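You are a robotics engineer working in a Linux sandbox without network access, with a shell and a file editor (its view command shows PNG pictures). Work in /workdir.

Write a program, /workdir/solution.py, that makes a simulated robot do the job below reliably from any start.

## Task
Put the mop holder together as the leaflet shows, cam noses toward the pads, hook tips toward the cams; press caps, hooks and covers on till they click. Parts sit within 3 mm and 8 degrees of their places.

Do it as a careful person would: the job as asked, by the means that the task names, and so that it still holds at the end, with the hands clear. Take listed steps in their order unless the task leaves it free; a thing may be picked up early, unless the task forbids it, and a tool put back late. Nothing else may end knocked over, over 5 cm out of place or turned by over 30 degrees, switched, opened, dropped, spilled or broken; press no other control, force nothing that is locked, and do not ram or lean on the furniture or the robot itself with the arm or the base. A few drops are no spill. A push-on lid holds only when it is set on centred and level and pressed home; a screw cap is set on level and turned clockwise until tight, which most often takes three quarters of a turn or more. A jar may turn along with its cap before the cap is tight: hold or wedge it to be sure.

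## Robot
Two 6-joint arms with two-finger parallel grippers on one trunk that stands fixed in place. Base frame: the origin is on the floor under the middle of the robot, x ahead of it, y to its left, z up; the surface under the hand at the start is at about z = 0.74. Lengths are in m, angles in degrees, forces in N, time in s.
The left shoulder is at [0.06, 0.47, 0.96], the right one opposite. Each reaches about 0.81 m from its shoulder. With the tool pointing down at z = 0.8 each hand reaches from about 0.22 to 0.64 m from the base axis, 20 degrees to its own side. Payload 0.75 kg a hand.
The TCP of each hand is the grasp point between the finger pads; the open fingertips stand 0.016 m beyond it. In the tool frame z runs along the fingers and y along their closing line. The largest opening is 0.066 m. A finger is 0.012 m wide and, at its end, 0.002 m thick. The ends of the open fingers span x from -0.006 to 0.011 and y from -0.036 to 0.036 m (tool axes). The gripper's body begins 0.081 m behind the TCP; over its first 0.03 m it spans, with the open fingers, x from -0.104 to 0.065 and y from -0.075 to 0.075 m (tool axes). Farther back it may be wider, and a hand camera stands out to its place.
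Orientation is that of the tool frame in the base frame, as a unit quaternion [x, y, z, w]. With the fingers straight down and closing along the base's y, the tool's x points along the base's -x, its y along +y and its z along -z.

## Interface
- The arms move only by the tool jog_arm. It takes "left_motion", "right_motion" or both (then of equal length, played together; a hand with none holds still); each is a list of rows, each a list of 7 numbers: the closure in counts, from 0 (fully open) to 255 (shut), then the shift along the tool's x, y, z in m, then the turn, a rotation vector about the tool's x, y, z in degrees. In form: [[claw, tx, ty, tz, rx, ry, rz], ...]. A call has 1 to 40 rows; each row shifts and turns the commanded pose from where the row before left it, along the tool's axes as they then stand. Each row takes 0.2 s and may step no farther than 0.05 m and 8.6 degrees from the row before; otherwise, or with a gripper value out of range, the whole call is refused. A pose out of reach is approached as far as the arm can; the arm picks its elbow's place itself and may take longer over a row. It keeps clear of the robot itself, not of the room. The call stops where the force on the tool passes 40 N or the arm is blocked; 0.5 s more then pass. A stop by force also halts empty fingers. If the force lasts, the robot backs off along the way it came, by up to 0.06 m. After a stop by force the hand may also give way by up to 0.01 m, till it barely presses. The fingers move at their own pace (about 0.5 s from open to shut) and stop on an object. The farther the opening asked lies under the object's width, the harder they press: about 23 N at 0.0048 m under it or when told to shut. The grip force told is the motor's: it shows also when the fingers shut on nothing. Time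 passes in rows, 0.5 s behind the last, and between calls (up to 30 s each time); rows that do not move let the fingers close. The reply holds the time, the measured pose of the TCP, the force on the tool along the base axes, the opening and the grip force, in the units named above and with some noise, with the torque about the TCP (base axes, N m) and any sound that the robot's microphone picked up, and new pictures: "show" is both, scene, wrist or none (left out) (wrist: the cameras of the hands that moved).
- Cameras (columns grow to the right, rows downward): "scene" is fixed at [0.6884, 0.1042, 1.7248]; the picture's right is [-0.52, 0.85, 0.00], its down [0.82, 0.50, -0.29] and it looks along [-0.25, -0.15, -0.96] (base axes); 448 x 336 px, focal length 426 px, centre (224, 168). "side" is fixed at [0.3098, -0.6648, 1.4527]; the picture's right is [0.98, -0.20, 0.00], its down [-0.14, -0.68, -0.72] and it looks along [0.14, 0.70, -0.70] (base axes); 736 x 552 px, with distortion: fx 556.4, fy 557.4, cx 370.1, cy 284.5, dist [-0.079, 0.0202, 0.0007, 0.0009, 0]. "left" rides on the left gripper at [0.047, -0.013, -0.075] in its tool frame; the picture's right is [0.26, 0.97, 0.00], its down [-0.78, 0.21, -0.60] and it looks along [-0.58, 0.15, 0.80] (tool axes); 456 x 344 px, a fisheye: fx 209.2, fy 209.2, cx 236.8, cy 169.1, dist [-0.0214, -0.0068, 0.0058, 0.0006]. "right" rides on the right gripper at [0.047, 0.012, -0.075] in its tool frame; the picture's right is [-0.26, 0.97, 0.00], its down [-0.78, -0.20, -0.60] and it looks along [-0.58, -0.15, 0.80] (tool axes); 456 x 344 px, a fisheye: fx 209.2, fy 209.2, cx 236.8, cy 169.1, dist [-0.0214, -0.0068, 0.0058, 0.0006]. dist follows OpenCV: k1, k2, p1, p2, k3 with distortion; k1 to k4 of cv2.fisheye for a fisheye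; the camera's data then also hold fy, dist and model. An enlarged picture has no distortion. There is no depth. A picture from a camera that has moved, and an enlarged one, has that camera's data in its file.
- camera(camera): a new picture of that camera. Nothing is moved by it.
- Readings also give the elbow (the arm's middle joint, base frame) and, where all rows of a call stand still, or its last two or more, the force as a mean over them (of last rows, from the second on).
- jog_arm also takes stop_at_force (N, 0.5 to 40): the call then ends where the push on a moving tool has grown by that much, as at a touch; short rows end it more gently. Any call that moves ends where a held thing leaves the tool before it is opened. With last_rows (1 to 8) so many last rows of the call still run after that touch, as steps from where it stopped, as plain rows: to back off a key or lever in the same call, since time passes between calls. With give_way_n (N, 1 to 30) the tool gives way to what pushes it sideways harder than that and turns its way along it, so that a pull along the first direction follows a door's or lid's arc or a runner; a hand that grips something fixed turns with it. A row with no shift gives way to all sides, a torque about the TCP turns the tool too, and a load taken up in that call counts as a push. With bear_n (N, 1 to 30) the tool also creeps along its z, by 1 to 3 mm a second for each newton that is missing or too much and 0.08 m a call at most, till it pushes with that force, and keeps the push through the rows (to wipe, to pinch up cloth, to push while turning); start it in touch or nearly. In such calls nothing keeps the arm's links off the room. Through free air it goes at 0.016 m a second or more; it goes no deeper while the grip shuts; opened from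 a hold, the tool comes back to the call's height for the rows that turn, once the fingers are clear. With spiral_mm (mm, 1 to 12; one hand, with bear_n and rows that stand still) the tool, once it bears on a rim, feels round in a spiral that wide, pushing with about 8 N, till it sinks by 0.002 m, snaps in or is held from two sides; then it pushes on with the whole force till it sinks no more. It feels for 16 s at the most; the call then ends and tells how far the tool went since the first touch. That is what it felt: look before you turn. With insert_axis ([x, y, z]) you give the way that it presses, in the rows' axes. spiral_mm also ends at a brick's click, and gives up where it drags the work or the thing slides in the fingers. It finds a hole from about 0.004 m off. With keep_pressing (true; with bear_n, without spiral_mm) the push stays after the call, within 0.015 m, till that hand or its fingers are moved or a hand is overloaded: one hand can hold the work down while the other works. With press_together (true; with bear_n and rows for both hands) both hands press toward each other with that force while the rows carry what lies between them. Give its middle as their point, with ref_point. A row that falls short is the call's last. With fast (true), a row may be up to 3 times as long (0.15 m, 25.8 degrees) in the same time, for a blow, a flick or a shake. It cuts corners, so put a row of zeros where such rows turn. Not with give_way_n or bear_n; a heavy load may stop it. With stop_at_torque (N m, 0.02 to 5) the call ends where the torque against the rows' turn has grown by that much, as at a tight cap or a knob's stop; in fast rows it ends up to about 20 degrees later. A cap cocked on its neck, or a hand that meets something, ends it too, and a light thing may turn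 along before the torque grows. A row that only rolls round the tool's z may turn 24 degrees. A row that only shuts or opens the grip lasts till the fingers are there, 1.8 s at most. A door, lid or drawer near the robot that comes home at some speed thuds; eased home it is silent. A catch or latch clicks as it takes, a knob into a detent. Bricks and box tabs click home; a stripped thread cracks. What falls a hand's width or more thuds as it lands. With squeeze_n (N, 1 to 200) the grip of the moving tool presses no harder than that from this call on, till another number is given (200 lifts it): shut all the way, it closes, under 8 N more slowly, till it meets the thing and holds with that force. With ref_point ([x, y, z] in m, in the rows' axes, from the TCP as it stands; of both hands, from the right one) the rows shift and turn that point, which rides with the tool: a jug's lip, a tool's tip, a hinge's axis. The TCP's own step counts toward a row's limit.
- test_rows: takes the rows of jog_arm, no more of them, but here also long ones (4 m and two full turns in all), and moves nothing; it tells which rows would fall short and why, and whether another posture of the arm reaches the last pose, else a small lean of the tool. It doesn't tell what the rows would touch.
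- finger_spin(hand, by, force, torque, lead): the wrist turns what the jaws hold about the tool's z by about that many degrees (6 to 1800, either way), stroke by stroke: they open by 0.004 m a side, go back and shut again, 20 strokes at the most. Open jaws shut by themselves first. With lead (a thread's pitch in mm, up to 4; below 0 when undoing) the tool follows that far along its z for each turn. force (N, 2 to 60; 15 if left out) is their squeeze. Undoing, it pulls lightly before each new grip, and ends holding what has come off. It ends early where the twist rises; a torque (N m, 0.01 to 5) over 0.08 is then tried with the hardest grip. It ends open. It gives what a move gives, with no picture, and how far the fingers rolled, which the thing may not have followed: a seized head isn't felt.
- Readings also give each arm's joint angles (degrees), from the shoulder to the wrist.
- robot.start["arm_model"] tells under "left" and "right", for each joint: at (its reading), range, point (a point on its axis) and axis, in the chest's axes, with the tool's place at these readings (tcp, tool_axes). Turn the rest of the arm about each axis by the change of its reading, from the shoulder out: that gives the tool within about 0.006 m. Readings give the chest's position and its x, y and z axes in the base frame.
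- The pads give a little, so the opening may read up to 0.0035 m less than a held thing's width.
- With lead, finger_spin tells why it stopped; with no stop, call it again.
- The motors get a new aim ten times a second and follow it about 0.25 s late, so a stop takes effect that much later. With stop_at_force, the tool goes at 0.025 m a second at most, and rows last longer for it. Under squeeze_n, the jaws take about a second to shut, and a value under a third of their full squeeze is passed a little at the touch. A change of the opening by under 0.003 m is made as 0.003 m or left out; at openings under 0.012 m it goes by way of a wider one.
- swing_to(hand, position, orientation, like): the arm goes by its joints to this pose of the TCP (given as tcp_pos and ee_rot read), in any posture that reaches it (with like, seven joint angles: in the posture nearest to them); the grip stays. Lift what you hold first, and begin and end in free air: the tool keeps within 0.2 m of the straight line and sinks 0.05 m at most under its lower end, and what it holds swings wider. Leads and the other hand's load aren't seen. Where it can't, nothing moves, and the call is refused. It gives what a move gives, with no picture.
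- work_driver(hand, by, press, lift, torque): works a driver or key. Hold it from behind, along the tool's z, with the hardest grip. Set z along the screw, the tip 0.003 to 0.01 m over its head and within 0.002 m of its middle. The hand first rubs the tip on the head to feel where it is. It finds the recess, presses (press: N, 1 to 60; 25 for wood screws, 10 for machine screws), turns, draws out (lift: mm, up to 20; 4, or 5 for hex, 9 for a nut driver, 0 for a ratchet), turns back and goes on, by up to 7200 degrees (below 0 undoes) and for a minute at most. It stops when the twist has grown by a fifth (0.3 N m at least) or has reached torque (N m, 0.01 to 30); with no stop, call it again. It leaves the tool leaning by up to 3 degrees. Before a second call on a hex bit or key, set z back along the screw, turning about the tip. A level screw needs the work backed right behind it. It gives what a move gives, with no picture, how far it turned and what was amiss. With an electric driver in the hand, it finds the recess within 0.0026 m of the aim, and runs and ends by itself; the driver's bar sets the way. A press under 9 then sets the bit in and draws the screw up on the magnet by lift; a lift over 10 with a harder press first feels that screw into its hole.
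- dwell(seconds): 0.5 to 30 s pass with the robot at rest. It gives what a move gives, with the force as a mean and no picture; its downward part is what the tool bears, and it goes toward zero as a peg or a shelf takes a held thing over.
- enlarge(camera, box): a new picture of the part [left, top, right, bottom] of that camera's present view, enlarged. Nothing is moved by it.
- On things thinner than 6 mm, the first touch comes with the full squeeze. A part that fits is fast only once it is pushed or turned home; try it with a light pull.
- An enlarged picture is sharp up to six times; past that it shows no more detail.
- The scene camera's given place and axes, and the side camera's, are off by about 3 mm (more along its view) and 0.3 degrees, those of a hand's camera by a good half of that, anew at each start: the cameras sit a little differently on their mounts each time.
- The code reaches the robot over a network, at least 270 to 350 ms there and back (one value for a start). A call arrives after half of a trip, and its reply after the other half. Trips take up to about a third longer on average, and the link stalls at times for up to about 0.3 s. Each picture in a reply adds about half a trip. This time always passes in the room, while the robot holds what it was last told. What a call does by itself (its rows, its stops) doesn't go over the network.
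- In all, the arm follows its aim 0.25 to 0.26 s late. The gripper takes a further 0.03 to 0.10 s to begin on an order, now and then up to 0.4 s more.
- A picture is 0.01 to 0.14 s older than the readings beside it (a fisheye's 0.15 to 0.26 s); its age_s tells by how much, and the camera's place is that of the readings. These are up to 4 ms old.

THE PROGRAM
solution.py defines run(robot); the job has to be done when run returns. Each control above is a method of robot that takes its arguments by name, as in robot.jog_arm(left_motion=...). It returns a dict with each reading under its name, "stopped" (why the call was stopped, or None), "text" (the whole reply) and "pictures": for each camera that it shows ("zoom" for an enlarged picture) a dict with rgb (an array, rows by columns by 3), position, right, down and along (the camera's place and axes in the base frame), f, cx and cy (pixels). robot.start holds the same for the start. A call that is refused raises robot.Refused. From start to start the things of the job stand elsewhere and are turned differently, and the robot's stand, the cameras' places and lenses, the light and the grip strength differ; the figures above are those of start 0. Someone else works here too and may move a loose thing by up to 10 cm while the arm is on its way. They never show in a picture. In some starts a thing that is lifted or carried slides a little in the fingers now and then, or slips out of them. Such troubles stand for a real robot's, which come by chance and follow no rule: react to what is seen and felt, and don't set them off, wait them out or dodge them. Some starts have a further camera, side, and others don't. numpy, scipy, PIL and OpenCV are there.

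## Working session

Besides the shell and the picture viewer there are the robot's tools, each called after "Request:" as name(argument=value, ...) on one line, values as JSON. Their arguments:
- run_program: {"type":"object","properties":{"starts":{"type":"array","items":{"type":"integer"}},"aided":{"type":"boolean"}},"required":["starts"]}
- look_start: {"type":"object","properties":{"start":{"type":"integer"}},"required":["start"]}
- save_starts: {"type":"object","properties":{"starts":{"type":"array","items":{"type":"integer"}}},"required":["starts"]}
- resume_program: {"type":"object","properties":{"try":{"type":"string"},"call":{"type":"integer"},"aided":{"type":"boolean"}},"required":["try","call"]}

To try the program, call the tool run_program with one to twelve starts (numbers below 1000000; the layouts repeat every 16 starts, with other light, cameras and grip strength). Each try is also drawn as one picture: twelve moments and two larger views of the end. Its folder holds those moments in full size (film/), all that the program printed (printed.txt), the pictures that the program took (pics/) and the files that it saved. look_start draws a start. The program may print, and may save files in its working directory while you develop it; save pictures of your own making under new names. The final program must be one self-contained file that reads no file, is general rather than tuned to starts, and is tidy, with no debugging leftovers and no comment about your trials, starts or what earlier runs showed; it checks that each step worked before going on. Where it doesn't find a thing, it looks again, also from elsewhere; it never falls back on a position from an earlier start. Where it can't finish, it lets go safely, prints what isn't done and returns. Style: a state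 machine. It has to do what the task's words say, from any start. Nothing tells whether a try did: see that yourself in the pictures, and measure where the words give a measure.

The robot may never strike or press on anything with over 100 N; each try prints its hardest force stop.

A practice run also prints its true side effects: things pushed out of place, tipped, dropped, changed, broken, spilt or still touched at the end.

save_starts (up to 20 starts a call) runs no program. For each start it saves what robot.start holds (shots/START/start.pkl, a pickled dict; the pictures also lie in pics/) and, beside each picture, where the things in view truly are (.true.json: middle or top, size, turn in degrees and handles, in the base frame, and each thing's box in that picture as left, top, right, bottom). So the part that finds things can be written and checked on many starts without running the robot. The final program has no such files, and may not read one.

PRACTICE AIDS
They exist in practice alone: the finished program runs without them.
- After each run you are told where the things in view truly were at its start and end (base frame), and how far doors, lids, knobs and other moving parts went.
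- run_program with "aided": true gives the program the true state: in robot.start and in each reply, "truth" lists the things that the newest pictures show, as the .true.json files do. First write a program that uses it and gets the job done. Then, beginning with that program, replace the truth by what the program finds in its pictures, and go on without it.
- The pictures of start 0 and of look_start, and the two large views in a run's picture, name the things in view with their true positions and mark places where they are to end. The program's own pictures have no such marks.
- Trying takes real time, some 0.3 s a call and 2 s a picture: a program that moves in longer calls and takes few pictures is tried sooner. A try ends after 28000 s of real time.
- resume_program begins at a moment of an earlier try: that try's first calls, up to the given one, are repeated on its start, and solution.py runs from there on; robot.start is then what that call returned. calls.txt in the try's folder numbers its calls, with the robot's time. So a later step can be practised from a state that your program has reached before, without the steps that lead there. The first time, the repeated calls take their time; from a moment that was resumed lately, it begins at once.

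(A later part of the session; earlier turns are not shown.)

```bash
cd /workdir && ls dev && wc -l dev/s*.py && cat dev/build.sh && cat dev/s10_geometry.py dev/s20_things.py
```

```text
bak14
build.sh
cal1.pkl
d1.py
d2.py
d3.py
d4.py
d5.py
d6.py
d7.py
dims.py
e10.py
e11.py
e6.py
e8.py
e9.py
ed.py
ff.py
h1.py
h2.py
h3.py
h4.py
j1.py
j10.py
j2.py
j3.py
j4.py
j5.py
j6.py
j7.py
j8.py
j8b.py
j8c.py
j8d.py
j9.py
jj.py
jumps.py
k0.py
kin.py
lib.py
old_s80.txt
p1.py
rail.pkl
rec.py
replay.py
res.py
rp.py
s10_geometry.py
s20_things.py
s30_view.py
s40_kinematics.py
s50_planning.py
s60_arm.py
s70_seeing.py
s80_job.py
show.py
snaps.py
t1.py
t2.py
t3.py
t4.py
tr.sh
tt.py
util.py
x1.py
x2.py
  171 dev/s10_geometry.py
  180 dev/s20_things.py
  207 dev/s30_view.py
  101 dev/s40_kinematics.py
  233 dev/s50_planning.py
  205 dev/s60_arm.py
  293 dev/s70_seeing.py
  505 dev/s80_job.py
   20 dev/show.py
   16 dev/snaps.py
 1931 total
cd /workdir/dev; cat s[0-9]*_*.py $1 rec.py > ../solution.py; python3 -m py_compile ../solution.py; python3 -m pyflakes ../solution.py 2>/dev/null
import contextlib
import functools
import itertools
from dataclasses import dataclass, field, replace

import cv2
import numpy as np
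from scipy.spatial.transform import Rotation

MM = 0.001
DEG = np.pi / 180
UP = np.array([0.0, 0.0, 1.0])


# ---------------------------------------------------------------------------
# Poses: 4 x 4 matrices. A twist is a shift followed by a rotation vector.
# ---------------------------------------------------------------------------

def rot(axis, degrees):
    """Rotation matrix about x, y or z; a stack of them for an array of angles."""
    angle = np.asarray(degrees, float) * DEG
    i = "xyz".index(axis)
    j, k = (i + 1) % 3, (i + 2) % 3
    R = np.zeros(angle.shape + (3, 3))
    R[..., i, i] = 1
    R[..., j, j] = R[..., k, k] = np.cos(angle)
    R[..., k, j] = np.sin(angle)
    R[..., j, k] = -np.sin(angle)
    return R


def pose(R=np.eye(3), p=(0, 0, 0)):
    p = np.asarray(p, float)
    T = np.zeros(np.broadcast_shapes(R.shape[:-2], p.shape[:-1]) + (4, 4))
    T[..., :3, :3], T[..., :3, 3], T[..., 3, 3] = R, p, 1
    return T


def inv(T):
    return np.linalg.inv(T)


def apply(T, points):
    return np.asarray(points) @ T[:3, :3].T + T[:3, 3]


def shifted(T, shift):
    return pose(p=shift) @ T


def unit(v):
    return v / np.maximum(np.linalg.norm(v, axis=-1, keepdims=True), 1e-12)


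def from_twist(twist):
    return pose(Rotation.from_rotvec(twist[3:]).as_matrix(), twist[:3])


def to_twist(T):
    return np.concatenate([T[..., :3, 3], Rotation.from_matrix(T[..., :3, :3]).as_rotvec()], -1)


def angle_between(a, b):
    return np.arccos(np.clip(np.sum(unit(a) * unit(b), -1), -1, 1)) / DEG


def spread(mm, degrees):
    """Covariance of a twist, from the standard deviations of its shift and its turn."""
    return np.diag(np.r_[np.ones(3) * mm * MM, np.ones(3) * degrees * DEG] ** 2)


def adjoint(T):
    """Carries a twist from the frame T into the frame in which T is given."""
    A = np.zeros((6, 6))
    A[:3, :3] = A[3:, 3:] = T[:3, :3]
    A[:3, 3:] = np.cross(T[:3, 3], T[:3, :3].T).T
    return A


# ---------------------------------------------------------------------------
# Shapes: unions of convex solids, for ray casting, edge fitting and clearances
# ---------------------------------------------------------------------------

def rectangle(width, depth, z, x=0.0, y=0.0):
    corners = ((1, 1), (-1, 1), (-1, -1), (1, -1))
    return np.array([(x + i * width / 2, y + j * depth / 2, z) for i, j in corners]) * MM


def circle(diameter, z, x=0.0, y=0.0, angles=np.arange(0, 360, 15)):
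    r = diameter / 2
    return np.array([(x + r * np.cos(a), y + r * np.sin(a), z) for a in angles * DEG]) * MM


class Solid:
    """A convex solid lofted through rising rings of points, less an optional convex hole."""

    def __init__(self, colour, *rings, hole=None):
        self.colour, self.hole = np.array(colour, float), hole
        low, high = np.array(rings[:-1]), np.array(rings[1:])
        self.rings = rings = np.array(rings)
        self.points = rings.reshape(-1, 3)
        self.centre = self.points.mean(0)
        self.radius = np.linalg.norm(self.points - self.centre, axis=1).max()
        walls = unit(np.cross(np.roll(low, -1, 1) - low, high - low))
        lid = np.tile(UP, (1, rings.shape[1], 1))
        self.normals = np.vstack([walls.reshape(-1, 3), -UP, UP])
        self.offsets = np.r_[np.sum(walls * low, -1).ravel(), -rings[0, 0, 2], rings[-1, 0, 2]]
        around = (rings, np.roll(rings, -1, 1), np.vstack([-lid, walls]), np.vstack([walls, lid]))
        upward = (low, high, np.roll(walls, 1, 1), walls)
        # Each edge: its two ends and the normals of its two faces.
        self.edges = np.vstack([np.stack(e, 2).reshape(-1, 4, 3) for e in (around, upward)])
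        if hole:
            self.edges = np.vstack([self.edges, hole.edges])

    def span(self, origin, rays):
        """Where rays enter and leave the solid, and through which faces."""
        slope = rays @ self.normals.T
        slope[np.abs(slope) < 1e-12] = 1e-12
        reach = (self.offsets - self.normals @ origin) / slope
        enter, leave = np.where(slope < 0, reach, -np.inf), np.where(slope > 0, reach, np.inf)
        return enter.max(1), leave.min(1), enter.argmax(1), leave.argmin(1)

    def hit(self, origin, rays):
        """Distance to the surface along each ray, the normal there, and whether it is in the hole."""
        near, far, face, _ = self.span(origin, rays)
        normal, sunk = self.normals[face], np.zeros(len(rays), bool)
        if self.hole:
            hole_near, hole_far, _, hole_face = self.hole.span(origin, rays)
            sunk = (hole_near < near + 1e-7) & (near < hole_far)
            near = np.where(sunk, hole_far, near)
            normal[sunk] = -self.hole.normals[hole_face[sunk]]
        return np.where((near < far - 1e-7) & (near > 0), near, np.inf), normal, sunk


def block(colour, width, depth, bottom, top, x=0.0, y=0.0, hole=None):
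    rings = rectangle(width, depth, bottom, x, y), rectangle(width, depth, top, x, y)
    return Solid(colour, *rings, hole=hole)


def rod(colour, profile, x=0.0, y=0.0):
    return Solid(colour, *[circle(diameter, z, x, y) for diameter, z in profile])


class Shape:
    def __init__(self, *solids):
        self.solids = solids
        self.points = np.vstack([s.points for s in solids])
        self.edges = np.vstack([s.edges for s in solids])
        self.centre = (self.points.min(0) + self.points.max(0)) / 2
        self.radius = np.linalg.norm(self.points - self.centre, axis=1).max()


def cast(bodies, origin, rays):
    """Casts unit rays at (shape, pose) pairs: distance, shaded colour and number of the body hit."""
    depth = np.full(len(rays), np.inf)
    colour = np.full((len(rays), 3), np.nan)
    owner = np.full(len(rays), -1)
    for number, (shape, T) in enumerate(bodies):
        start, local = apply(inv(T), origin), rays @ T[:3, :3]
        for solid in shape.solids:
            offset = solid.centre - start
            close = np.flatnonzero(offset @ offset - (local @ offset) ** 2 < solid.radius ** 2)
            if not len(close):
                continue
            distance, normal, sunk = solid.hit(start, local[close])
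            first = distance < depth[close]
            light = (0.62 + 0.38 * np.clip(normal @ T[2, :3], -0.3, 1)) * np.where(sunk, 0.72, 1)
            hits = close[first]
            depth[hits], owner[hits] = distance[first], number
            colour[hits] = light[first, None] * solid.colour
    return depth, colour, owner


# ---------------------------------------------------------------------------
# The things of the job, in millimetres. The rail's frame lies on the board under
# the rail's middle: x runs from each pin to its pad, y from the hooks to the pins.
# ---------------------------------------------------------------------------

GREY, WOOD, BEIGE, BLACK = (150, 153, 157), (168, 137, 100), (160, 150, 130), (40, 40, 40)
ORANGE, GREEN, RED, BLUE = (215, 105, 25), (55, 138, 62), (190, 76, 72), (70, 118, 178)

BOARD_LEVEL = 0.749
BOARD_LOW, BOARD_HIGH = np.array([-420, -205]) * MM, np.array([420, 145]) * MM
PINS = [(x, 16) for x in (-120, -20, 80)]
POCKETS = [(x, 14) for x in (-67, 33, 133)]
SOCKETS = [(x, -30) for x in (-120, -20, 80)]
BOSSES = [(-167, 0), (167, 0)]
STAND_HOLES = [(x, -100) for x in (180, 240, 300)]


def make_rail():
    solids = [block(GREY, 379.6, 89.6, 0.4, 7.9)]
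    for at in PINS:
        solids.append(rod(GREY, [(9.9, 7.9), (9.9, 31.2), (9.2, 32.6)], *at))
        solids.append(rod(GREY, [(5.6, 32.6), (5.6, 38.8), (3.1, 41.1)], *at))
    for at in POCKETS:
        hole = block(GREY, 13.2, 37.2, 8, 17.7, *at)
        solids.append(block(GREY, 18.6, 42.7, 7.9, 17.7, *at, hole=hole))
    for at in SOCKETS:
        hole = block(GREY, 9, 9, 8, 15.8, *at)
        solids.append(block(GREY, 15.7, 15.7, 7.9, 15.8, *at, hole=hole))
        solids.append(block((66, 67, 69), 9.2, 9.2, 7.9, 8.1, *at))
    for x, y in BOSSES:
        sizes = (15.8, 47.9, 7.9), (15.8, 47.9, 14.2), (13.1, 45.1, 17.3)
        solids.append(Solid(GREY, *[rectangle(*size, x, y) for size in sizes]))
        solids += [rod((70, 70, 70), [(6, 17), (6, 17.35)], x, screw) for screw in (-13, 13)]
    return Shape(*solids)


def make_bench():
    """The hooks' stand, the brackets round the rail, the board and the table."""
    solids = [block(WOOD, 160, 28, 0, 14, *STAND_HOLES[1])]
    for i, j in itertools.product((-1, 1), repeat=2):
        solids.append(block(BLACK, 29, 8, 0, 6, i * 184.5, j * 50))
        solids.append(block(BLACK, 8, 29, 0, 6, i * 195, j * 39.5))
    board, table = block(WOOD, 840, 350, -9, 0, 0, -30), block(BEIGE, 2000, 540, -30, -9, 0, 26)
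    return Shape(*solids, board, table)


def make_cam():
    def ring(z):
        return np.vstack([circle(15.7, z, 17, 0, np.linspace(-69.3, 69.3, 11)),
                          circle(27.7, z, 0, 0, np.linspace(69.3, 290.7, 17))])
    bore = rod(ORANGE, [(10.9, 0.3), (10.9, 23.7)])
    return Shape(Solid(ORANGE, ring(0.3), ring(23.7), hole=bore))


def make_pad():
    sizes = (9, 32.7, 0.3), (12, 35.8, 3.4), (12, 35.8, 27.2), (10.4, 34.2, 28)
    return Shape(Solid(BLACK, *[rectangle(*size) for size in sizes]))


def make_cap():
    rings = [circle(*size) for size in ((20.9, 0.2), (20.9, 11.6), (11, 13.3), (1, 14))]
    return Shape(Solid(GREEN, *rings, hole=rod(GREEN, [(6.6, 0.2), (6.6, 9)])))


def make_hook():
    peg = Solid(BLUE, rectangle(5, 5, 0), rectangle(7.8, 7.8, 3), rectangle(7.8, 7.8, 11))
    return Shape(peg, block(BLUE, 11.5, 11.7, 11, 13), block(BLUE, 11.3, 7.8, 13, 54.2),
                 block(BLUE, 11.4, 19.6, 54.2, 60.7, 0, 5.9))


def make_cover():
    return Shape(block(RED, 24.5, 57, 0.1, 14.9, hole=block(RED, 17, 49, 0.1, 11)))


RAIL, BENCH = make_rail(), make_bench()


def finger_shape(gap):
    """The tapering ends of both fingers, in the tool's frame."""
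    half = gap / MM / 2
    return Shape(*[Solid(BLACK, rectangle(35.8, 18.1, -30, -1.6, s * (half + 13.65)),
                         rectangle(10.1, 1.5, 16, 2, s * (half + 0.75))) for s in (-1, 1)])


def palm_shape(gap):
    """The rest of the hand but for its camera: knuckles, slide, wrist and the housing at its back."""
    knuckle = (42, -81, -6), (56, -45, -3), (56, -37, -3), (40, -29, -2)
    solids = [Solid(BLACK, *[rectangle(width, 22, z, x, s * (gap / MM / 2 + 16))
                             for width, z, x in knuckle]) for s in (-1, 1)]
    housing = (22, -138, -76), (58, -113, -89), (8, -91, -103)
    solids.append(Solid(BLACK, *[rectangle(width, 44, z, x) for width, z, x in housing]))
    return Shape(*solids, block(BLACK, 70, 150, -113, -81, -6), block(BLACK, 66, 56, -225, -113, -3),
                 block(BLACK, 40, 30, -135, -113, -52))


def camera_shape(side):
    y = 14.5 if side == "right" else -14.5
    return Shape(Solid(BLACK, rectangle(6, 18, -71.5, 54, y), rectangle(24, 22, -83, 53, y),
                       rectangle(8, 18, -95, 52, y)))


PINCH = np.array([2, 0, 14]) * MM   # where the fingertips bear on a thing, in the tool's frame
TIPS = np.array([2, 0, 16]) * MM    # the end of the shut fingers


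@dataclass
class Grip:
    """A way to pinch a part; at heading 0 the fingers close along its y."""
    heading: float
    point: tuple
    width: float
    cost: float = 0.0
    tilts: tuple = (0, 180)   # least and greatest lean of the tool from the part's axis
    overhang: float = 0.0     # how far the part juts out above the fingers


@dataclass(eq=False)
class Kind:
    name: str
    shape: Shape
    places: list        # of its seats on the rail
    level: float        # of its foot when it is seated
    entry: float        # how far above that it first meets the rail
    guided: float       # and from where on its seat surely guides it
    turns: tuple        # turns about its axis that leave it the same
    rests: list         # how it can lie on a flat top
    grips: list
    clicks: bool
    push: float         # the hardest push, in N, to give it while it is between the fingers
    slack: tuple = (2.5, 4, 8, 12)           # mm sideways and upward, degrees of tilt and turn on its seat
    grasps: np.ndarray = field(init=False)   # tool poses in the part's frame
    widths: np.ndarray = field(init=False)   # between the shut fingers
    spans: np.ndarray = field(init=False)    # that the open fingers have to pass
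    costs: np.ndarray = field(init=False)

    def __post_init__(self):
        found = []
        for grip, flip, tilt in itertools.product(self.grips, (0, 180), range(-175, 181, 5)):
            if grip.tilts[0] <= abs(tilt) <= grip.tilts[1]:
                R = rot("z", grip.heading + flip) @ rot("y", 180 - tilt)
                found.append((pose(R, np.array(grip.point) * MM - R @ PINCH), grip.width * MM,
                              (grip.width + 2 * grip.overhang) * MM, grip.cost))
        self.grasps, self.widths, self.spans, self.costs = (np.array(column) for column in zip(*found))

    def lying(self, R, centre, level):
        """Its pose when it is turned by R, has its centre over this point and stands on this level."""
        turned = self.shape.points @ R.T
        return pose(R, [*(centre[:2] - (R @ self.shape.centre)[:2]), level - turned[:, 2].min()])


UPRIGHT, UPSIDE_DOWN = np.eye(3), rot("x", 180)

CAM = Kind("cam", make_cam(), PINS, 8, 33, 19, (0,), [UPRIGHT, rot("x", 90) @ rot("z", -20.7)],
           [Grip(heading, (0, 0, 12), 28, abs(heading) / 30) for heading in (-16, -8, 0, 8, 16)]
           + [Grip(90, (5.5, 0, 12), 39, 2.0)], clicks=False, push=4, slack=(2, 2, 4, 4.5))
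PAD = Kind("pad", make_pad(), POCKETS, 8, 10, 3.5, (0, 180),
           [UPRIGHT, rot("y", 90), rot("x", 90), UPSIDE_DOWN],
           [Grip(0, (0, 0, 17.5), 36)]
           + [Grip(90, (0, y, z), 12, 0.5 + abs(y) / 12 + (z - 17.5) / 4)
              for y, z in ((0, 17.5), (-8, 18.5), (8, 18.5), (-11.5, 21), (11.5, 21))],
           clicks=False, push=4, slack=(1.4, 1.6, 2.5, 2))
CAP = Kind("cap", make_cap(), PINS, 32.6, 8.5, 3.5, tuple(range(0, 360, 15)),
           [UPRIGHT, rot("x", 90), UPSIDE_DOWN],
           [Grip(heading, (0, 0, z), 21, cost)
            for heading in range(0, 180, 15) for z, cost in ((5.5, 0.0), (7, 0.4))],
           clicks=True, push=19)
HOOK = Kind("hook", make_hook(), SOCKETS, 5, 11, 4.5, (0,),
            [rot("y", 90), rot("y", -90), rot("x", 92.3), rot("x", -76.7)],
            [Grip(90, (0, 0, z), 12, abs(z - 34) / 20) for z in (26, 34, 44)]
            + [Grip(0, (0, 0, 28), 8, 1.5, tilts=(45, 135), overhang=12)], clicks=True, push=29)
COVER = Kind("cover", make_cover(), BOSSES, 8, 9.4, 3.5, (0, 180),
             [UPRIGHT, rot("y", 90), UPSIDE_DOWN],
             [Grip(90, (0, y, z), 25, abs(y) / 12 + (z - 6) / 6)
              for y in (-16, -8, 0, 8, 16) for z in (6, 8.5)]
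             + [Grip(0, (0, 0, 7.5), 58, 1.0)], clicks=True, push=9)

KINDS = (CAM, PAD, CAP, HOOK, COVER)
LEAFLET_STEPS = ((CAM, PAD), (CAP,), (HOOK, COVER))
```

```bash
cd /workdir && cat dev/s60_arm.py
```

```text
# ---------------------------------------------------------------------------
# Moving an arm. Its joints are springs with friction: each trails its aim by a
# dead band, which is taken up beforehand, and the readings close the loop.
# ---------------------------------------------------------------------------

STIFFNESS = np.array([43, 265, 227, 78, 37, 10.4]) * DEG   # N m for each degree of trailing
RESTING_PLAY = np.array([0, 0.6, 0, 0, 0, 0])               # where the aim equals the reading
ROW_SHIFT, ROW_TURN, MOST_ROWS = 30 * MM, 8.0 * DEG, 40


def descent(height, steps):
    """Stages (height, lean) of a fine descent. The hand rights itself as it sinks, so no joint sticks."""
    return np.outer(np.arange(steps, -1, -1), (height / steps, 0.62))


class Interrupted(Exception):
    """A move was stopped: the arm met something, or the part left the fingers."""


class Arm:
    def __init__(self, robot, side):
        self.robot, self.side = robot, side
        start = robot.start
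        self.chain = Chain(side, np.add(start["chest position"], start["arm_model"][side]["point"][1]).round(3))
        self.calibration = Calibration(self.chain)
        self._read(start)
        self.aim = self.joints.copy()
        self.play = np.zeros(6)   # how far each aim leads within its dead band, from -1 to 1
        self.claw = 0
        self.clicks = 0
        self.failures = []        # hand poses at which a grasp or an insertion went wrong
        self.lens = View(start["pictures"][side])
        self.mount = inv(self.chain.tool(self.joints)) @ self.lens.T
        self.white = np.ones(3)

    def _read(self, reply):
        def reading(name):
            return np.array(reply[f"{self.side}_{name}"], float)

        self.gap, self.force = float(reading("finger_gap")), reading("contact_force")
        joints = np.delete(reading("joint angles"), 2)
        tcp = self.chain.tool(joints)[:3, 3]
        J = (self.chain.tool(joints + np.eye(6) * 1e-3)[:, :3, 3] - tcp).T / 1e-3
        self.joints = joints + J.T @ np.linalg.solve(J @ J.T + np.eye(3) * 1e-5, reading("tcp_pos") - tcp)

    @property
    def hand(self):
        return self.calibration.hand(self.joints)

    def bodies(self):
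        return [(finger_shape(self.gap), self.hand), (palm_shape(self.gap), self.hand)]

    def jacobian(self, point):
        """Shift of a point that rides with the hand, and the hand's turn, for a degree of each joint."""
        moved = self.calibration.hand(self.joints + np.eye(6) * 1e-3) @ inv(self.hand)
        return to_twist(pose(p=-point) @ moved @ pose(p=point)).T / 1e-3

    def dead_band(self):
        wrist = self.chain.frames(self.joints)[1]
        reach = np.linalg.norm(wrist[:2, 3] - self.chain.shoulder[:2])
        return np.array([0.17, 1.6 * reach, 0.48, 0.11, 0.19, 0.17])

    def send(self, aims, shift=ROW_SHIFT):
        """Leads the motors' aim through these joint angles."""
        path, before = [self.aim], self.joints
        for aim in aims:
            step = to_twist(inv(self.chain.tool(path[-1])) @ self.chain.tool(aim))
            count = 1 + int(max(np.linalg.norm(step[:3]) / shift, np.linalg.norm(step[3:]) / ROW_TURN))
            path.extend(np.linspace(path[-1], aim, count + 1)[1:])
        tools = self.chain.tool(np.array(path))
        steps = to_twist(inv(tools[:-1]) @ tools[1:]) / np.repeat([1, DEG], 3)
        rows = [[self.claw, *step] for step in steps.tolist()]
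        self.aim = path[-1]
        for first in range(0, len(rows), MOST_ROWS):
            reply = self.robot.jog_arm(**{f"{self.side}_motion": rows[first:first + MOST_ROWS]})
            self._read(reply)
            self.clicks += any(sound in str(reply.get("heard")) for sound in ("snap", "click"))
            if reply["stopped"]:
                self.aim, self.play = self.joints.copy(), RESTING_PLAY
                raise Interrupted(reply["stopped"])
        band, changes, moved = self.dead_band(), np.diff(path, axis=0), self.joints - before
        for change in changes:
            self.play = np.clip(self.play + change / band, -1, 1)
        one_way = np.abs(changes.sum(0)) >= 0.99 * np.abs(changes).sum(0)
        self.play = np.where(one_way & (np.abs(moved) > 0.14), np.sign(moved), self.play)

    def lead(self, offsets):
        """Aims that take the joints through these offsets from where they are."""
        aims, play, last = [], self.play, np.zeros(6)
        for offset in offsets:
            moving = np.abs(offset - last) > 0.05
            play, last = np.where(moving, np.sign(offset - last), play), np.where(moving, offset, last)
            aims.append(self.aim + last + 0.85 * self.dead_band() * (play - self.play))
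        return aims

    def joints_for(self, hands, like):
        joints = like + (self.calibration.joints(hands) - like + 180) % 360 - 180
        return np.clip(joints, JOINT_LOW - 2, JOINT_HIGH + 2)

    def follow(self, path, shift=ROW_SHIFT):
        """Goes through these joint angles in free air."""
        self.aim = self.joints + self.play * self.dead_band()
        self.send(self.lead(path - self.joints), shift)

    def line_to(self, target, shift=15 * MM):
        """Goes straight to a hand pose nearby."""
        start = self.hand
        twist = to_twist(inv(start) @ target)
        shares = np.linspace(0, 1, 2 + int(np.linalg.norm(twist[:3]) / shift))[1:]
        hands = np.array([start @ from_twist(share * twist) for share in shares])
        self.follow(self.joints_for(hands, self.joints))

    def stage_poses(self, target, point, stages):
        """Hand poses above a target, leaning about a point of the hand, for (height, lean) stages."""
        at = apply(target, point)
        leans = Rotation.from_rotvec(stages[:, 1:] * DEG * self.chain.lean_axis(at)).as_matrix()
        return pose(leans, at + stages[:, :1] * UP - leans @ at) @ target

    def poise(self, target, point, stages):
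        """Goes to the first stage of a descent, with a run-up that takes up the joints' play."""
        run_up, first = self.stage_poses(target, point, stages[0] + np.array([(8 * MM, 2.0), (0, 0)]))
        self.line_to(run_up)
        for _ in range(3):
            self.line_to(first)
            if np.linalg.norm(apply(self.hand, point) - apply(first, point)) < 4 * MM:
                break

    def ease(self, target, point, stages):
        """Goes down through the stages, unless it is held up. All joints but the waist steer the point."""
        hands = self.stage_poses(target, point, stages)
        weights = np.repeat([1 / MM, 0.1 / DEG], 3)
        for wanted, step in zip(hands, np.diff(self.joints_for(hands, self.joints), axis=0)):
            at = apply(self.hand, point)
            if at[2] > apply(wanted, point)[2] + 7 * MM:
                break
            error = np.r_[np.clip(apply(wanted, point) - at, -5 * MM, 5 * MM), 0, 0, 0]
            trace('ease', error=error)
            J = weights[:, None] * self.jacobian(at)[:, 1:]
            self.send([self.aim + step + 0.65 * np.r_[0, np.linalg.pinv(J) @ (weights * error)]])

    def travel(self, target, terrain, load=None, clearance=22 * MM):
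        """Goes to a hand pose over all that stands between. load holds points of what the hand carries."""
        start = self.hand
        shares = np.linspace(0, 1, 25)[:, None]
        between = self.joints + shares * (self.joints_for(target, np.zeros(6)) - self.joints)
        hands = self.calibration.hand(between)
        hands[:, :3, 3] = start[:3, 3] + shares * (target[:3, 3] - start[:3, 3])
        points = np.vstack([*hand_points(self.side, int(self.gap / MM)), *([] if load is None else [load])])
        room = terrain.headroom(hands, points, terrain.WIDENINGS[-1])
        needed = hands[:, 2, 3] + np.maximum(clearance - room, 0)
        hands[:, 2, 3] = np.minimum(np.maximum.accumulate(needed), np.maximum.accumulate(needed[::-1])[::-1])
        for _ in range(3):
            padded = np.pad(hands[:, 2, 3], 1, "edge")
            hands[:, 2, 3] = np.maximum(padded[1:-1], (padded[:-2] + padded[2:]) / 2)
        if hands[0, 2, 3] > start[2, 3] + 3 * MM:
            self.line_to(hands[0])
        steps = to_twist(inv(hands[:-1]) @ hands[1:]) / np.repeat([ROW_SHIFT, ROW_TURN], 3)
        stride = int(np.clip(0.9 / np.linalg.norm(steps, axis=1).mean(), 1, 4))
        self.follow(self.joints_for(hands, between)[stride::stride])
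        self.line_to(target)
        self.calibration.loosen(tool=spread(0.6, 0.2))

    def push_down(self, point, way, most_force):
        """Sinks a point of the hand by so much, then presses it ever harder till something clicks.

        It leaves off where the hand is held up early or slides on too far. Returns the way that is left.
        """
        joints, aim, play, hand, clicks = self.joints, self.aim, self.play, self.hand, self.clicks
        yielding = self.jacobian(apply(hand, point))[:3].T @ -UP / DEG / STIFFNESS

        def bear(target, force):
            offset = self.joints_for(target, joints) - joints + force * yielding
            leaning = np.clip(play + offset / 0.1, -1, 1)
            self.send([aim + offset + 0.85 * self.dead_band() * (leaning - play)], 6 * MM)

        def sunk():
            return (apply(hand, point) - apply(self.hand, point))[2]

        stages = [(depth, 0) for depth in np.linspace(0, way, 2 + int(abs(way) / (8 * MM)))[1:-1]]
        with contextlib.suppress(Interrupted):
            for depth, force in stages + [(way, force) for force in range(4, most_force + 1, 5)]:
                bear(shifted(hand, -depth * UP), force)
                trace('push', newtons=force, height=way - sunk(), force=self.force)
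                if self.clicks > clicks or not depth - 5 * MM < sunk() < way + 3.5 * MM:
                    break
            bear(self.hand, 0)
        return way - sunk()

    def set_gap(self, gap):
        self.claw = int(round(255 * np.clip(1 - gap / MAX_GAP, 0, 1)))
        self.send([self.aim])

    def look(self, point=None, half=100):
        """A picture from the hand's camera: all of it, or so many pixels round a point, enlarged."""
        camera = self.hand @ self.mount
        if point is None:
            picture = self.robot.camera(camera=self.side)["pictures"][self.side]
        else:
            box = self.lens.box(self.lens.pixels(apply(inv(camera), point)), half)
            picture = self.robot.enlarge(camera=self.side, box=box)["pictures"]["zoom"]
        view = View(picture, self.white)
        view.T = camera
        return view
```

```bash
cd /workdir && sed -n 1,330p dev/s80_job.py
```

```text
# ---------------------------------------------------------------------------
# What is known of the work: the rail, its seats and the loose parts
# ---------------------------------------------------------------------------

@dataclass(eq=False)
class Seat:
    kind: Kind
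    T: np.ndarray
    filled: bool = False    # a part has been seen to sit right on it
    fast: bool = False      # and has clicked home
    presses: int = 0
    setbacks: int = 0

    @property
    def done(self):
        return self.filled and (self.fast or not self.kind.clicks)

    def hypotheses(self):
        """How a part may sit on it, as (pose, covariance) pairs: home first, then stuck on its way."""
        stuck = [(shifted(self.T, height * MM * UP), spread((1.5, 1.5, 2.5), (6, 6, 7)))
                 for height in np.arange(4, self.kind.guided + 7, 6)]
        return [(self.T, spread((0.5, 0.5, 1), (1, 1, 6 if self.kind is CAM else 1.5))), *stuck]

    def misfit(self, T):
        """How far a part is from sitting right: sideways and upward in mm, its tilt and turn in degrees."""
        local = inv(self.T) @ T
        period = 360 / len(self.kind.turns)
        turn = (np.arctan2(local[1, 0], local[0, 0]) / DEG + period / 2) % period - period / 2
        return np.abs([np.linalg.norm(local[:2, 3]) / MM, local[2, 3] / MM, angle_between(local[:3, 2], UP), turn])

    def holds(self, T):
        return np.all(self.misfit(T) < self.kind.slack)

    def carries(self, T):
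        """Whether a part is on this seat at all, however badly."""
        return np.all(self.misfit(T)[:3] < (6, self.kind.entry, 25))


class Work:
    def __init__(self, rail):
        self.rail = rail
        self.seats = [Seat(kind, self.at(*place, kind.level)) for kind in KINDS for place in kind.places]
        self.loose = []

    def at(self, x, y, z):
        """The rail's frame, moved to a point of it that is given in mm."""
        return self.rail @ pose(p=np.array([x, y, z]) * MM)

    def seated(self, but=None):
        return [(seat.kind.shape, seat.T) for seat in self.seats if seat.filled and seat is not but]

    def bodies(self, but=None):
        return self.seated() + [(part.kind.shape, part.T) for part in self.loose if part is not but]

    def terrain(self, but=None):
        return Terrain(self.rail, self.bodies(but))

    def terrain_at_turn_of(self, part):
        """The terrain when the part is the last of its kind to be fitted."""
        earlier = KINDS[:KINDS.index(part.kind) + 1]
        return Terrain(self.rail, [(seat.kind.shape, seat.T) for seat in self.seats if seat.kind in earlier]
                       + [(other.kind.shape, other.T) for other in self.loose if other.kind not in earlier])

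    def free_seats(self, kind):
        return [seat for seat in self.seats if seat.kind is kind and not seat.filled]

    def missing(self, kinds=KINDS):
        return any(sum(part.kind is kind for part in self.loose) < len(self.free_seats(kind)) for kind in kinds)

    def parts_for(self, seat):
        """The loose parts that may go to a seat; one that is on a seat already stays with that."""
        parts = [part for part in self.loose if part.kind is seat.kind]
        return ([part for part in parts if seat.carries(part.T)]
                or [part for part in parts if not any(s.carries(part.T) for s in self.free_seats(seat.kind))])

    def observe(self, scene):
        """Brings the loose parts and the free seats up to date with a picture; returns the fresh sightings."""
        fresh = []
        for kind in filter(self.free_seats, KINDS):
            expected = [guess for seat in self.free_seats(kind) for guess in seat.hypotheses()]
            if kind is HOOK:
                expected += [(self.at(*hole, level), spread(2.5, lean))
                             for hole in STAND_HOLES for level, lean in ((3, 1.5), (6, 10))]
            fresh += scene.find(kind, [guess for guess in expected if scene.faces(guess[0])], self.seated())
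        self.loose = [part for part in self.loose if not scene.lacks(part.kind, part.T)]
        for part in fresh:
            twins = [old for old in self.loose if old not in fresh and old.is_near(part)]
            if all(part.merit > old.merit - 0.05 for old in twins):
                self.loose = [old for old in self.loose if old not in twins]
                holding = [seat for seat in self.free_seats(part.kind) if seat.holds(part.T)]
                if holding:
                    holding[0].filled = True
                else:
                    self.loose.append(part)
        trace('saw', parts=[(p.kind.name, *(apply(inv(self.rail), p.centre) / MM).round().astype(int).tolist()) for p in fresh])
        return fresh

    def review(self, seat, scene):
        """Checks a filled seat in a picture. A part that doesn't sit right counts as loose again."""
        if seat.fast and not scene.lacks(seat.kind, seat.T):
            return
        home, *stuck = (scene.examine(seat.kind, *guess, self.seated(but=seat)) for guess in seat.hypotheses())
        seen = max(home, *stuck, key=lambda sighting: sighting.merit + 0.05 * (sighting is home))
        trace('review', kind=seat.kind.name, seen=seen, scene=scene, misfit=seat.misfit(seen.T), rival=max(s.merit for s in stuck) - home.merit)
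        if not (seen.sound and seat.holds(seen.T)):
            seat.filled = seat.fast = False
            self.loose.append(seen)
            trace('BAD SEAT')


# ---------------------------------------------------------------------------
# The job, as a state machine: each state is a method that returns the next one
# ---------------------------------------------------------------------------

PARKED = np.array([-15.0, -12, 95, 0, 95, -15])
HOVER = 50 * MM
# Places for a hand's camera over its own half of the board, in the rail's frame.
LOOKOUTS = [(130, -135, 300), (310, -135, 300)]
FURTHER_LOOKOUTS = [(20, -40, 200), (200, -40, 200), (370, -40, 200), (340, -250, 220), (120, -250, 220)]
MOST_SETBACKS, MOST_MISSES, MOST_STATES = 10, 6, 1000
HARDEST_PRESS = 34


class Assembly:
    def __init__(self, robot):
        self.robot = robot
        self.arms = [Arm(robot, "left"), Arm(robot, "right")]
        self.arm = None         # the one at work; the other is parked
        self.work = None
        self.steps_checked = 0  # of the leaflet
        self.seat = self.part = self.plan = None
        self.held = None        # the part's pose in the hand, as last seen
        self.misses = 0         # of the seat, with the present grasp

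    def run(self):
        state = self.find_rail
        for _ in range(MOST_STATES):
            state = self.step(state)
            if state is None:
                break
        self.finish()

    def step(self, state):
        try:
            return state()
        except (Interrupted, self.robot.Refused) as stop:
            trace('STOPPED', why=str(stop))
            return self.recover

    # --- helpers ---

    def use(self, arm):
        if self.arm not in (None, arm):
            self.arm.travel(self.arm.calibration.hand(PARKED), self.work.terrain())
        self.arm = arm
        return arm

    def arms_in_turn(self):
        """Both arms, the one at work first, each with the sign of its half of the rail."""
        arms = sorted(self.arms, key=lambda arm: arm is not self.arm)
        return [(arm, np.sign(apply(inv(self.work.rail), arm.chain.shoulder)[0])) for arm in arms]

    def look_at(self, point, half=100):
        """A scene from the hand's camera. Where it shows the rail, the hand is located by that."""
        view = self.arm.look(point, half)
        held = [] if self.held is None else [(self.part.kind.shape, self.arm.hand @ self.held)]
        located = fix_hand(self.arm, view, self.work.rail, self.work.bodies(), held)
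        return Scene(view, self.work.rail, self.arm.bodies(), located)

    def go_to_lookout(self, arm, x, y, height):
        """Takes a hand, fingers open, over a point of the rail's frame, leaning as far as its reach needs."""
        self.use(arm).claw = 0
        point = self.work.at(x, y, height)[:3, 3]
        leans = Rotation.from_rotvec(np.arange(0, 50, 5)[:, None] * DEG * arm.chain.lean_axis(point))
        hands = pose(leans.as_matrix() @ rot("z", 12 * arm.chain.signs[0]) @ rot("y", 180), point)
        arm.travel(hands[posture_cost(arm.calibration, hands).argmin()], self.work.terrain())

    def look_from(self, arm, x, y, height):
        self.go_to_lookout(arm, x, y, height)
        return self.look_at(self.work.at(x - 10 * np.sign(x), y + 90, 0)[:3, 3], 103)

    def has_part(self):
        return self.held is not None and self.arm.gap > 3 * MM

    def measure_held(self):
        """Looks how the part sits in the fingers; tells whether it could be made out."""
        arm, kind = self.arm, self.part.kind
        scene = self.look_at(apply(arm.hand @ self.held, kind.shape.centre / 2))
        expected, A = arm.hand @ inv(self.plan.grasp), adjoint(self.plan.grasp @ pose(p=PINCH))
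        steady, slid = (A @ doubt @ A.T for doubt in (spread((1.5, 0.35, 1.5), 1.5), spread((5, 0.6, 5), (4, 18, 4))))

        def rating(sighting):
            way = apply(sighting.T, kind.shape.points) - apply(expected, kind.shape.points)
            return sighting.merit - 0.009 * np.linalg.norm(way, axis=1).max() / MM

        seen = max((scene.examine(kind, expected, doubt, self.work.seated(), trials=trials)
                    for doubt, trials in ((steady, 900), (slid / 5, 2000), (slid, 4000))), key=rating)
        if seen.sound:
            T, surprise = seen.weighed_against(expected, steady)
            if surprise > 14:
                T = seen.weighed_against(expected, slid)[0]
                self.plan.grasp = inv(T) @ arm.hand
            self.held = inv(arm.hand) @ T
        trace('held', seen=seen, scene=scene, change=to_twist(inv(expected) @ arm.hand @ self.held), fixed=scene.located, chi=seen.weighed_against(expected, steady)[1])
        return seen.sound

    def let_go(self):
        arm = self.arm
        arm.set_gap(self.work.terrain().widest_gap(arm.side, shifted(arm.hand, 2 * MM * UP), self.plan.span))
        self.held = None
        arm.line_to(shifted(arm.hand, HOVER * UP), 10 * MM)

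    def replan(self, to_seat):
        """Finds the held part another goal; at worst it goes back to where it lay."""
        self.plan.grasp = inv(self.held)
        plan = Planner(self.arms, self.work.terrain(), self.part.kind, self.seat.T).from_hand(self.plan, to_seat)
        self.plan = plan or replace(self.plan, goal=self.part.T, final=False)
        self.seat.setbacks += 1
        return self.carry

    def plan_aside(self, part):
        """Plans to set a part down on a bare patch of the board; tells whether that can be done."""
        for seat in self.work.free_seats(part.kind):
            plan = Planner(self.arms, self.work.terrain(part), part.kind, seat.T).from_table(part.T, fewest_moves=2)
            if plan:
                self.plan, self.part, self.seat = plan, part, seat
                return True
        return False

    def gets_cut_off(self, part):
        """Whether a part lies behind the rail so that those fitted before it would be in the hand's way."""
        seats = self.work.free_seats(part.kind)
        if not seats or seats[0].setbacks > 2 or apply(inv(self.work.rail), part.centre)[1] < RAIL.points[:, 1].max():
            return False
        return Planner(self.arms, self.work.terrain_at_turn_of(part), part.kind, seats[0].T).pickup_cost(part.T) > 8

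    # --- states ---

    def find_rail(self):
        """Finds the rail with a fixed camera, else with a hand's camera, which tells its place only roughly."""
        for arm in self.arms:
            arm.line_to(arm.chain.tool(PARKED), ROW_SHIFT)
        pictures = self.robot.start["pictures"]
        for camera in ("scene", "side", "scene", "side"):
            rail = locate_rail(self.robot, camera) if camera in pictures else None
            if rail is not None:
                self.work = Work(rail)
                return self.calibrate
        return None

    def calibrate(self):
        """Locates each hand and its camera by the rail, and takes stock of the parts."""
        for arm, way in reversed(self.arms_in_turn()):
            middle = self.work.at(way * 120, 0, 0)[:3, 3]
            self.go_to_lookout(arm, way * 130, -140, 300)
            arm.set_gap(25 * MM)
            fix_mount(arm, arm.look(apply(arm.hand, PINCH), 80))
            for x, y, height in ((130, -140, 300), (100, -160, 220), (160, -190, 260)):
                self.go_to_lookout(arm, way * x, y, height)
                scene = self.look_at(middle)
                if scene.located:
                    break
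            else:
                return None
            balance_white(arm, scene.view, self.work.rail)
            self.go_to_lookout(arm, way * 130, -30, 110)
            self.look_at(middle)
            for x, y, height in LOOKOUTS:
                self.work.observe(self.look_from(arm, way * x, y, height))
        return self.choose

    def search(self):
        """Looks for lost parts from ever more places."""
        self.seat.setbacks += 1
        for lookouts in (LOOKOUTS, FURTHER_LOOKOUTS):
            for (arm, way), (x, y, height) in itertools.product(self.arms_in_turn(), lookouts):
                if self.work.missing(KINDS if lookouts is LOOKOUTS else [self.seat.kind]):
                    self.work.observe(self.look_from(arm, way * x, y, height))
        if self.work.missing([self.seat.kind]):
            self.seat.setbacks += 3
        return self.choose

    def choose(self):
        """Takes up the first step of the leaflet that isn't done, with the seat that is hardest to reach."""
        kinds = itertools.chain(*LEAFLET_STEPS[:self.steps_checked + 1])
        seats = next(filter(None, ([s for s in self.work.seats if s.kind is kind and not s.done] for kind in kinds)), [])
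        if not seats:
            return self.inspect
        if any(seat.setbacks > MOST_SETBACKS for seat in seats):
            return None
        for self.seat in (seat for seat in seats if seat.filled):
            return self.press
        if any(self.gets_cut_off(part) and self.plan_aside(part) for part in self.work.loose):
            return self.approach
        terrains, options = functools.lru_cache(None)(self.work.terrain), []
        for seat in seats:
            plans = [(Planner(self.arms, terrains(part), seat.kind, seat.T).from_table(part.T), part, seat)
                     for part in self.work.parts_for(seat)]
            options += sorted((option for option in plans if option[0]), key=lambda option: option[0].cost)[:1]
        if not options:
            self.seat = seats[0]
            return self.make_room
        self.plan, self.part, self.seat = max(options, key=lambda option: (option[2] is self.seat, option[0].cost))
        return self.approach

    def make_room(self):
        """No part can be taken for the seat: sets aside another part that crowds one, else looks anew."""
        wanted = self.work.parts_for(self.seat)
        self.seat.setbacks += 1
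        for part, other in itertools.product(wanted, self.work.loose):
            if other not in wanted and np.linalg.norm(part.centre - other.centre) < 70 * MM and self.plan_aside(other):
                return self.approach
        self.work.loose = [part for part in self.work.loose if part not in wanted]
        return self.search

    def approach(self):
        """Hovers over the part and looks whether it lies as it was thought to."""
        arm, before = self.use(self.plan.arm), self.part
        arm.claw = 0
        arm.travel(shifted(before.T @ self.plan.grasp, HOVER * UP), self.work.terrain())
        scene = self.look_at(before.centre, 80)
        self.work.loose.remove(before)
        near = [part for part in self.work.observe(scene) if part.is_near(before) and part in self.work.loose]
        if not near:
            return self.search if self.work.missing([before.kind]) else self.choose
        self.part = near[0]
        alike = self.part.T @ pose(rot("z", before.kind.turns))
        changes = np.linalg.norm(to_twist(inv(before.T) @ alike).reshape(-1, 2, 3), axis=2) / (MM, DEG)
```

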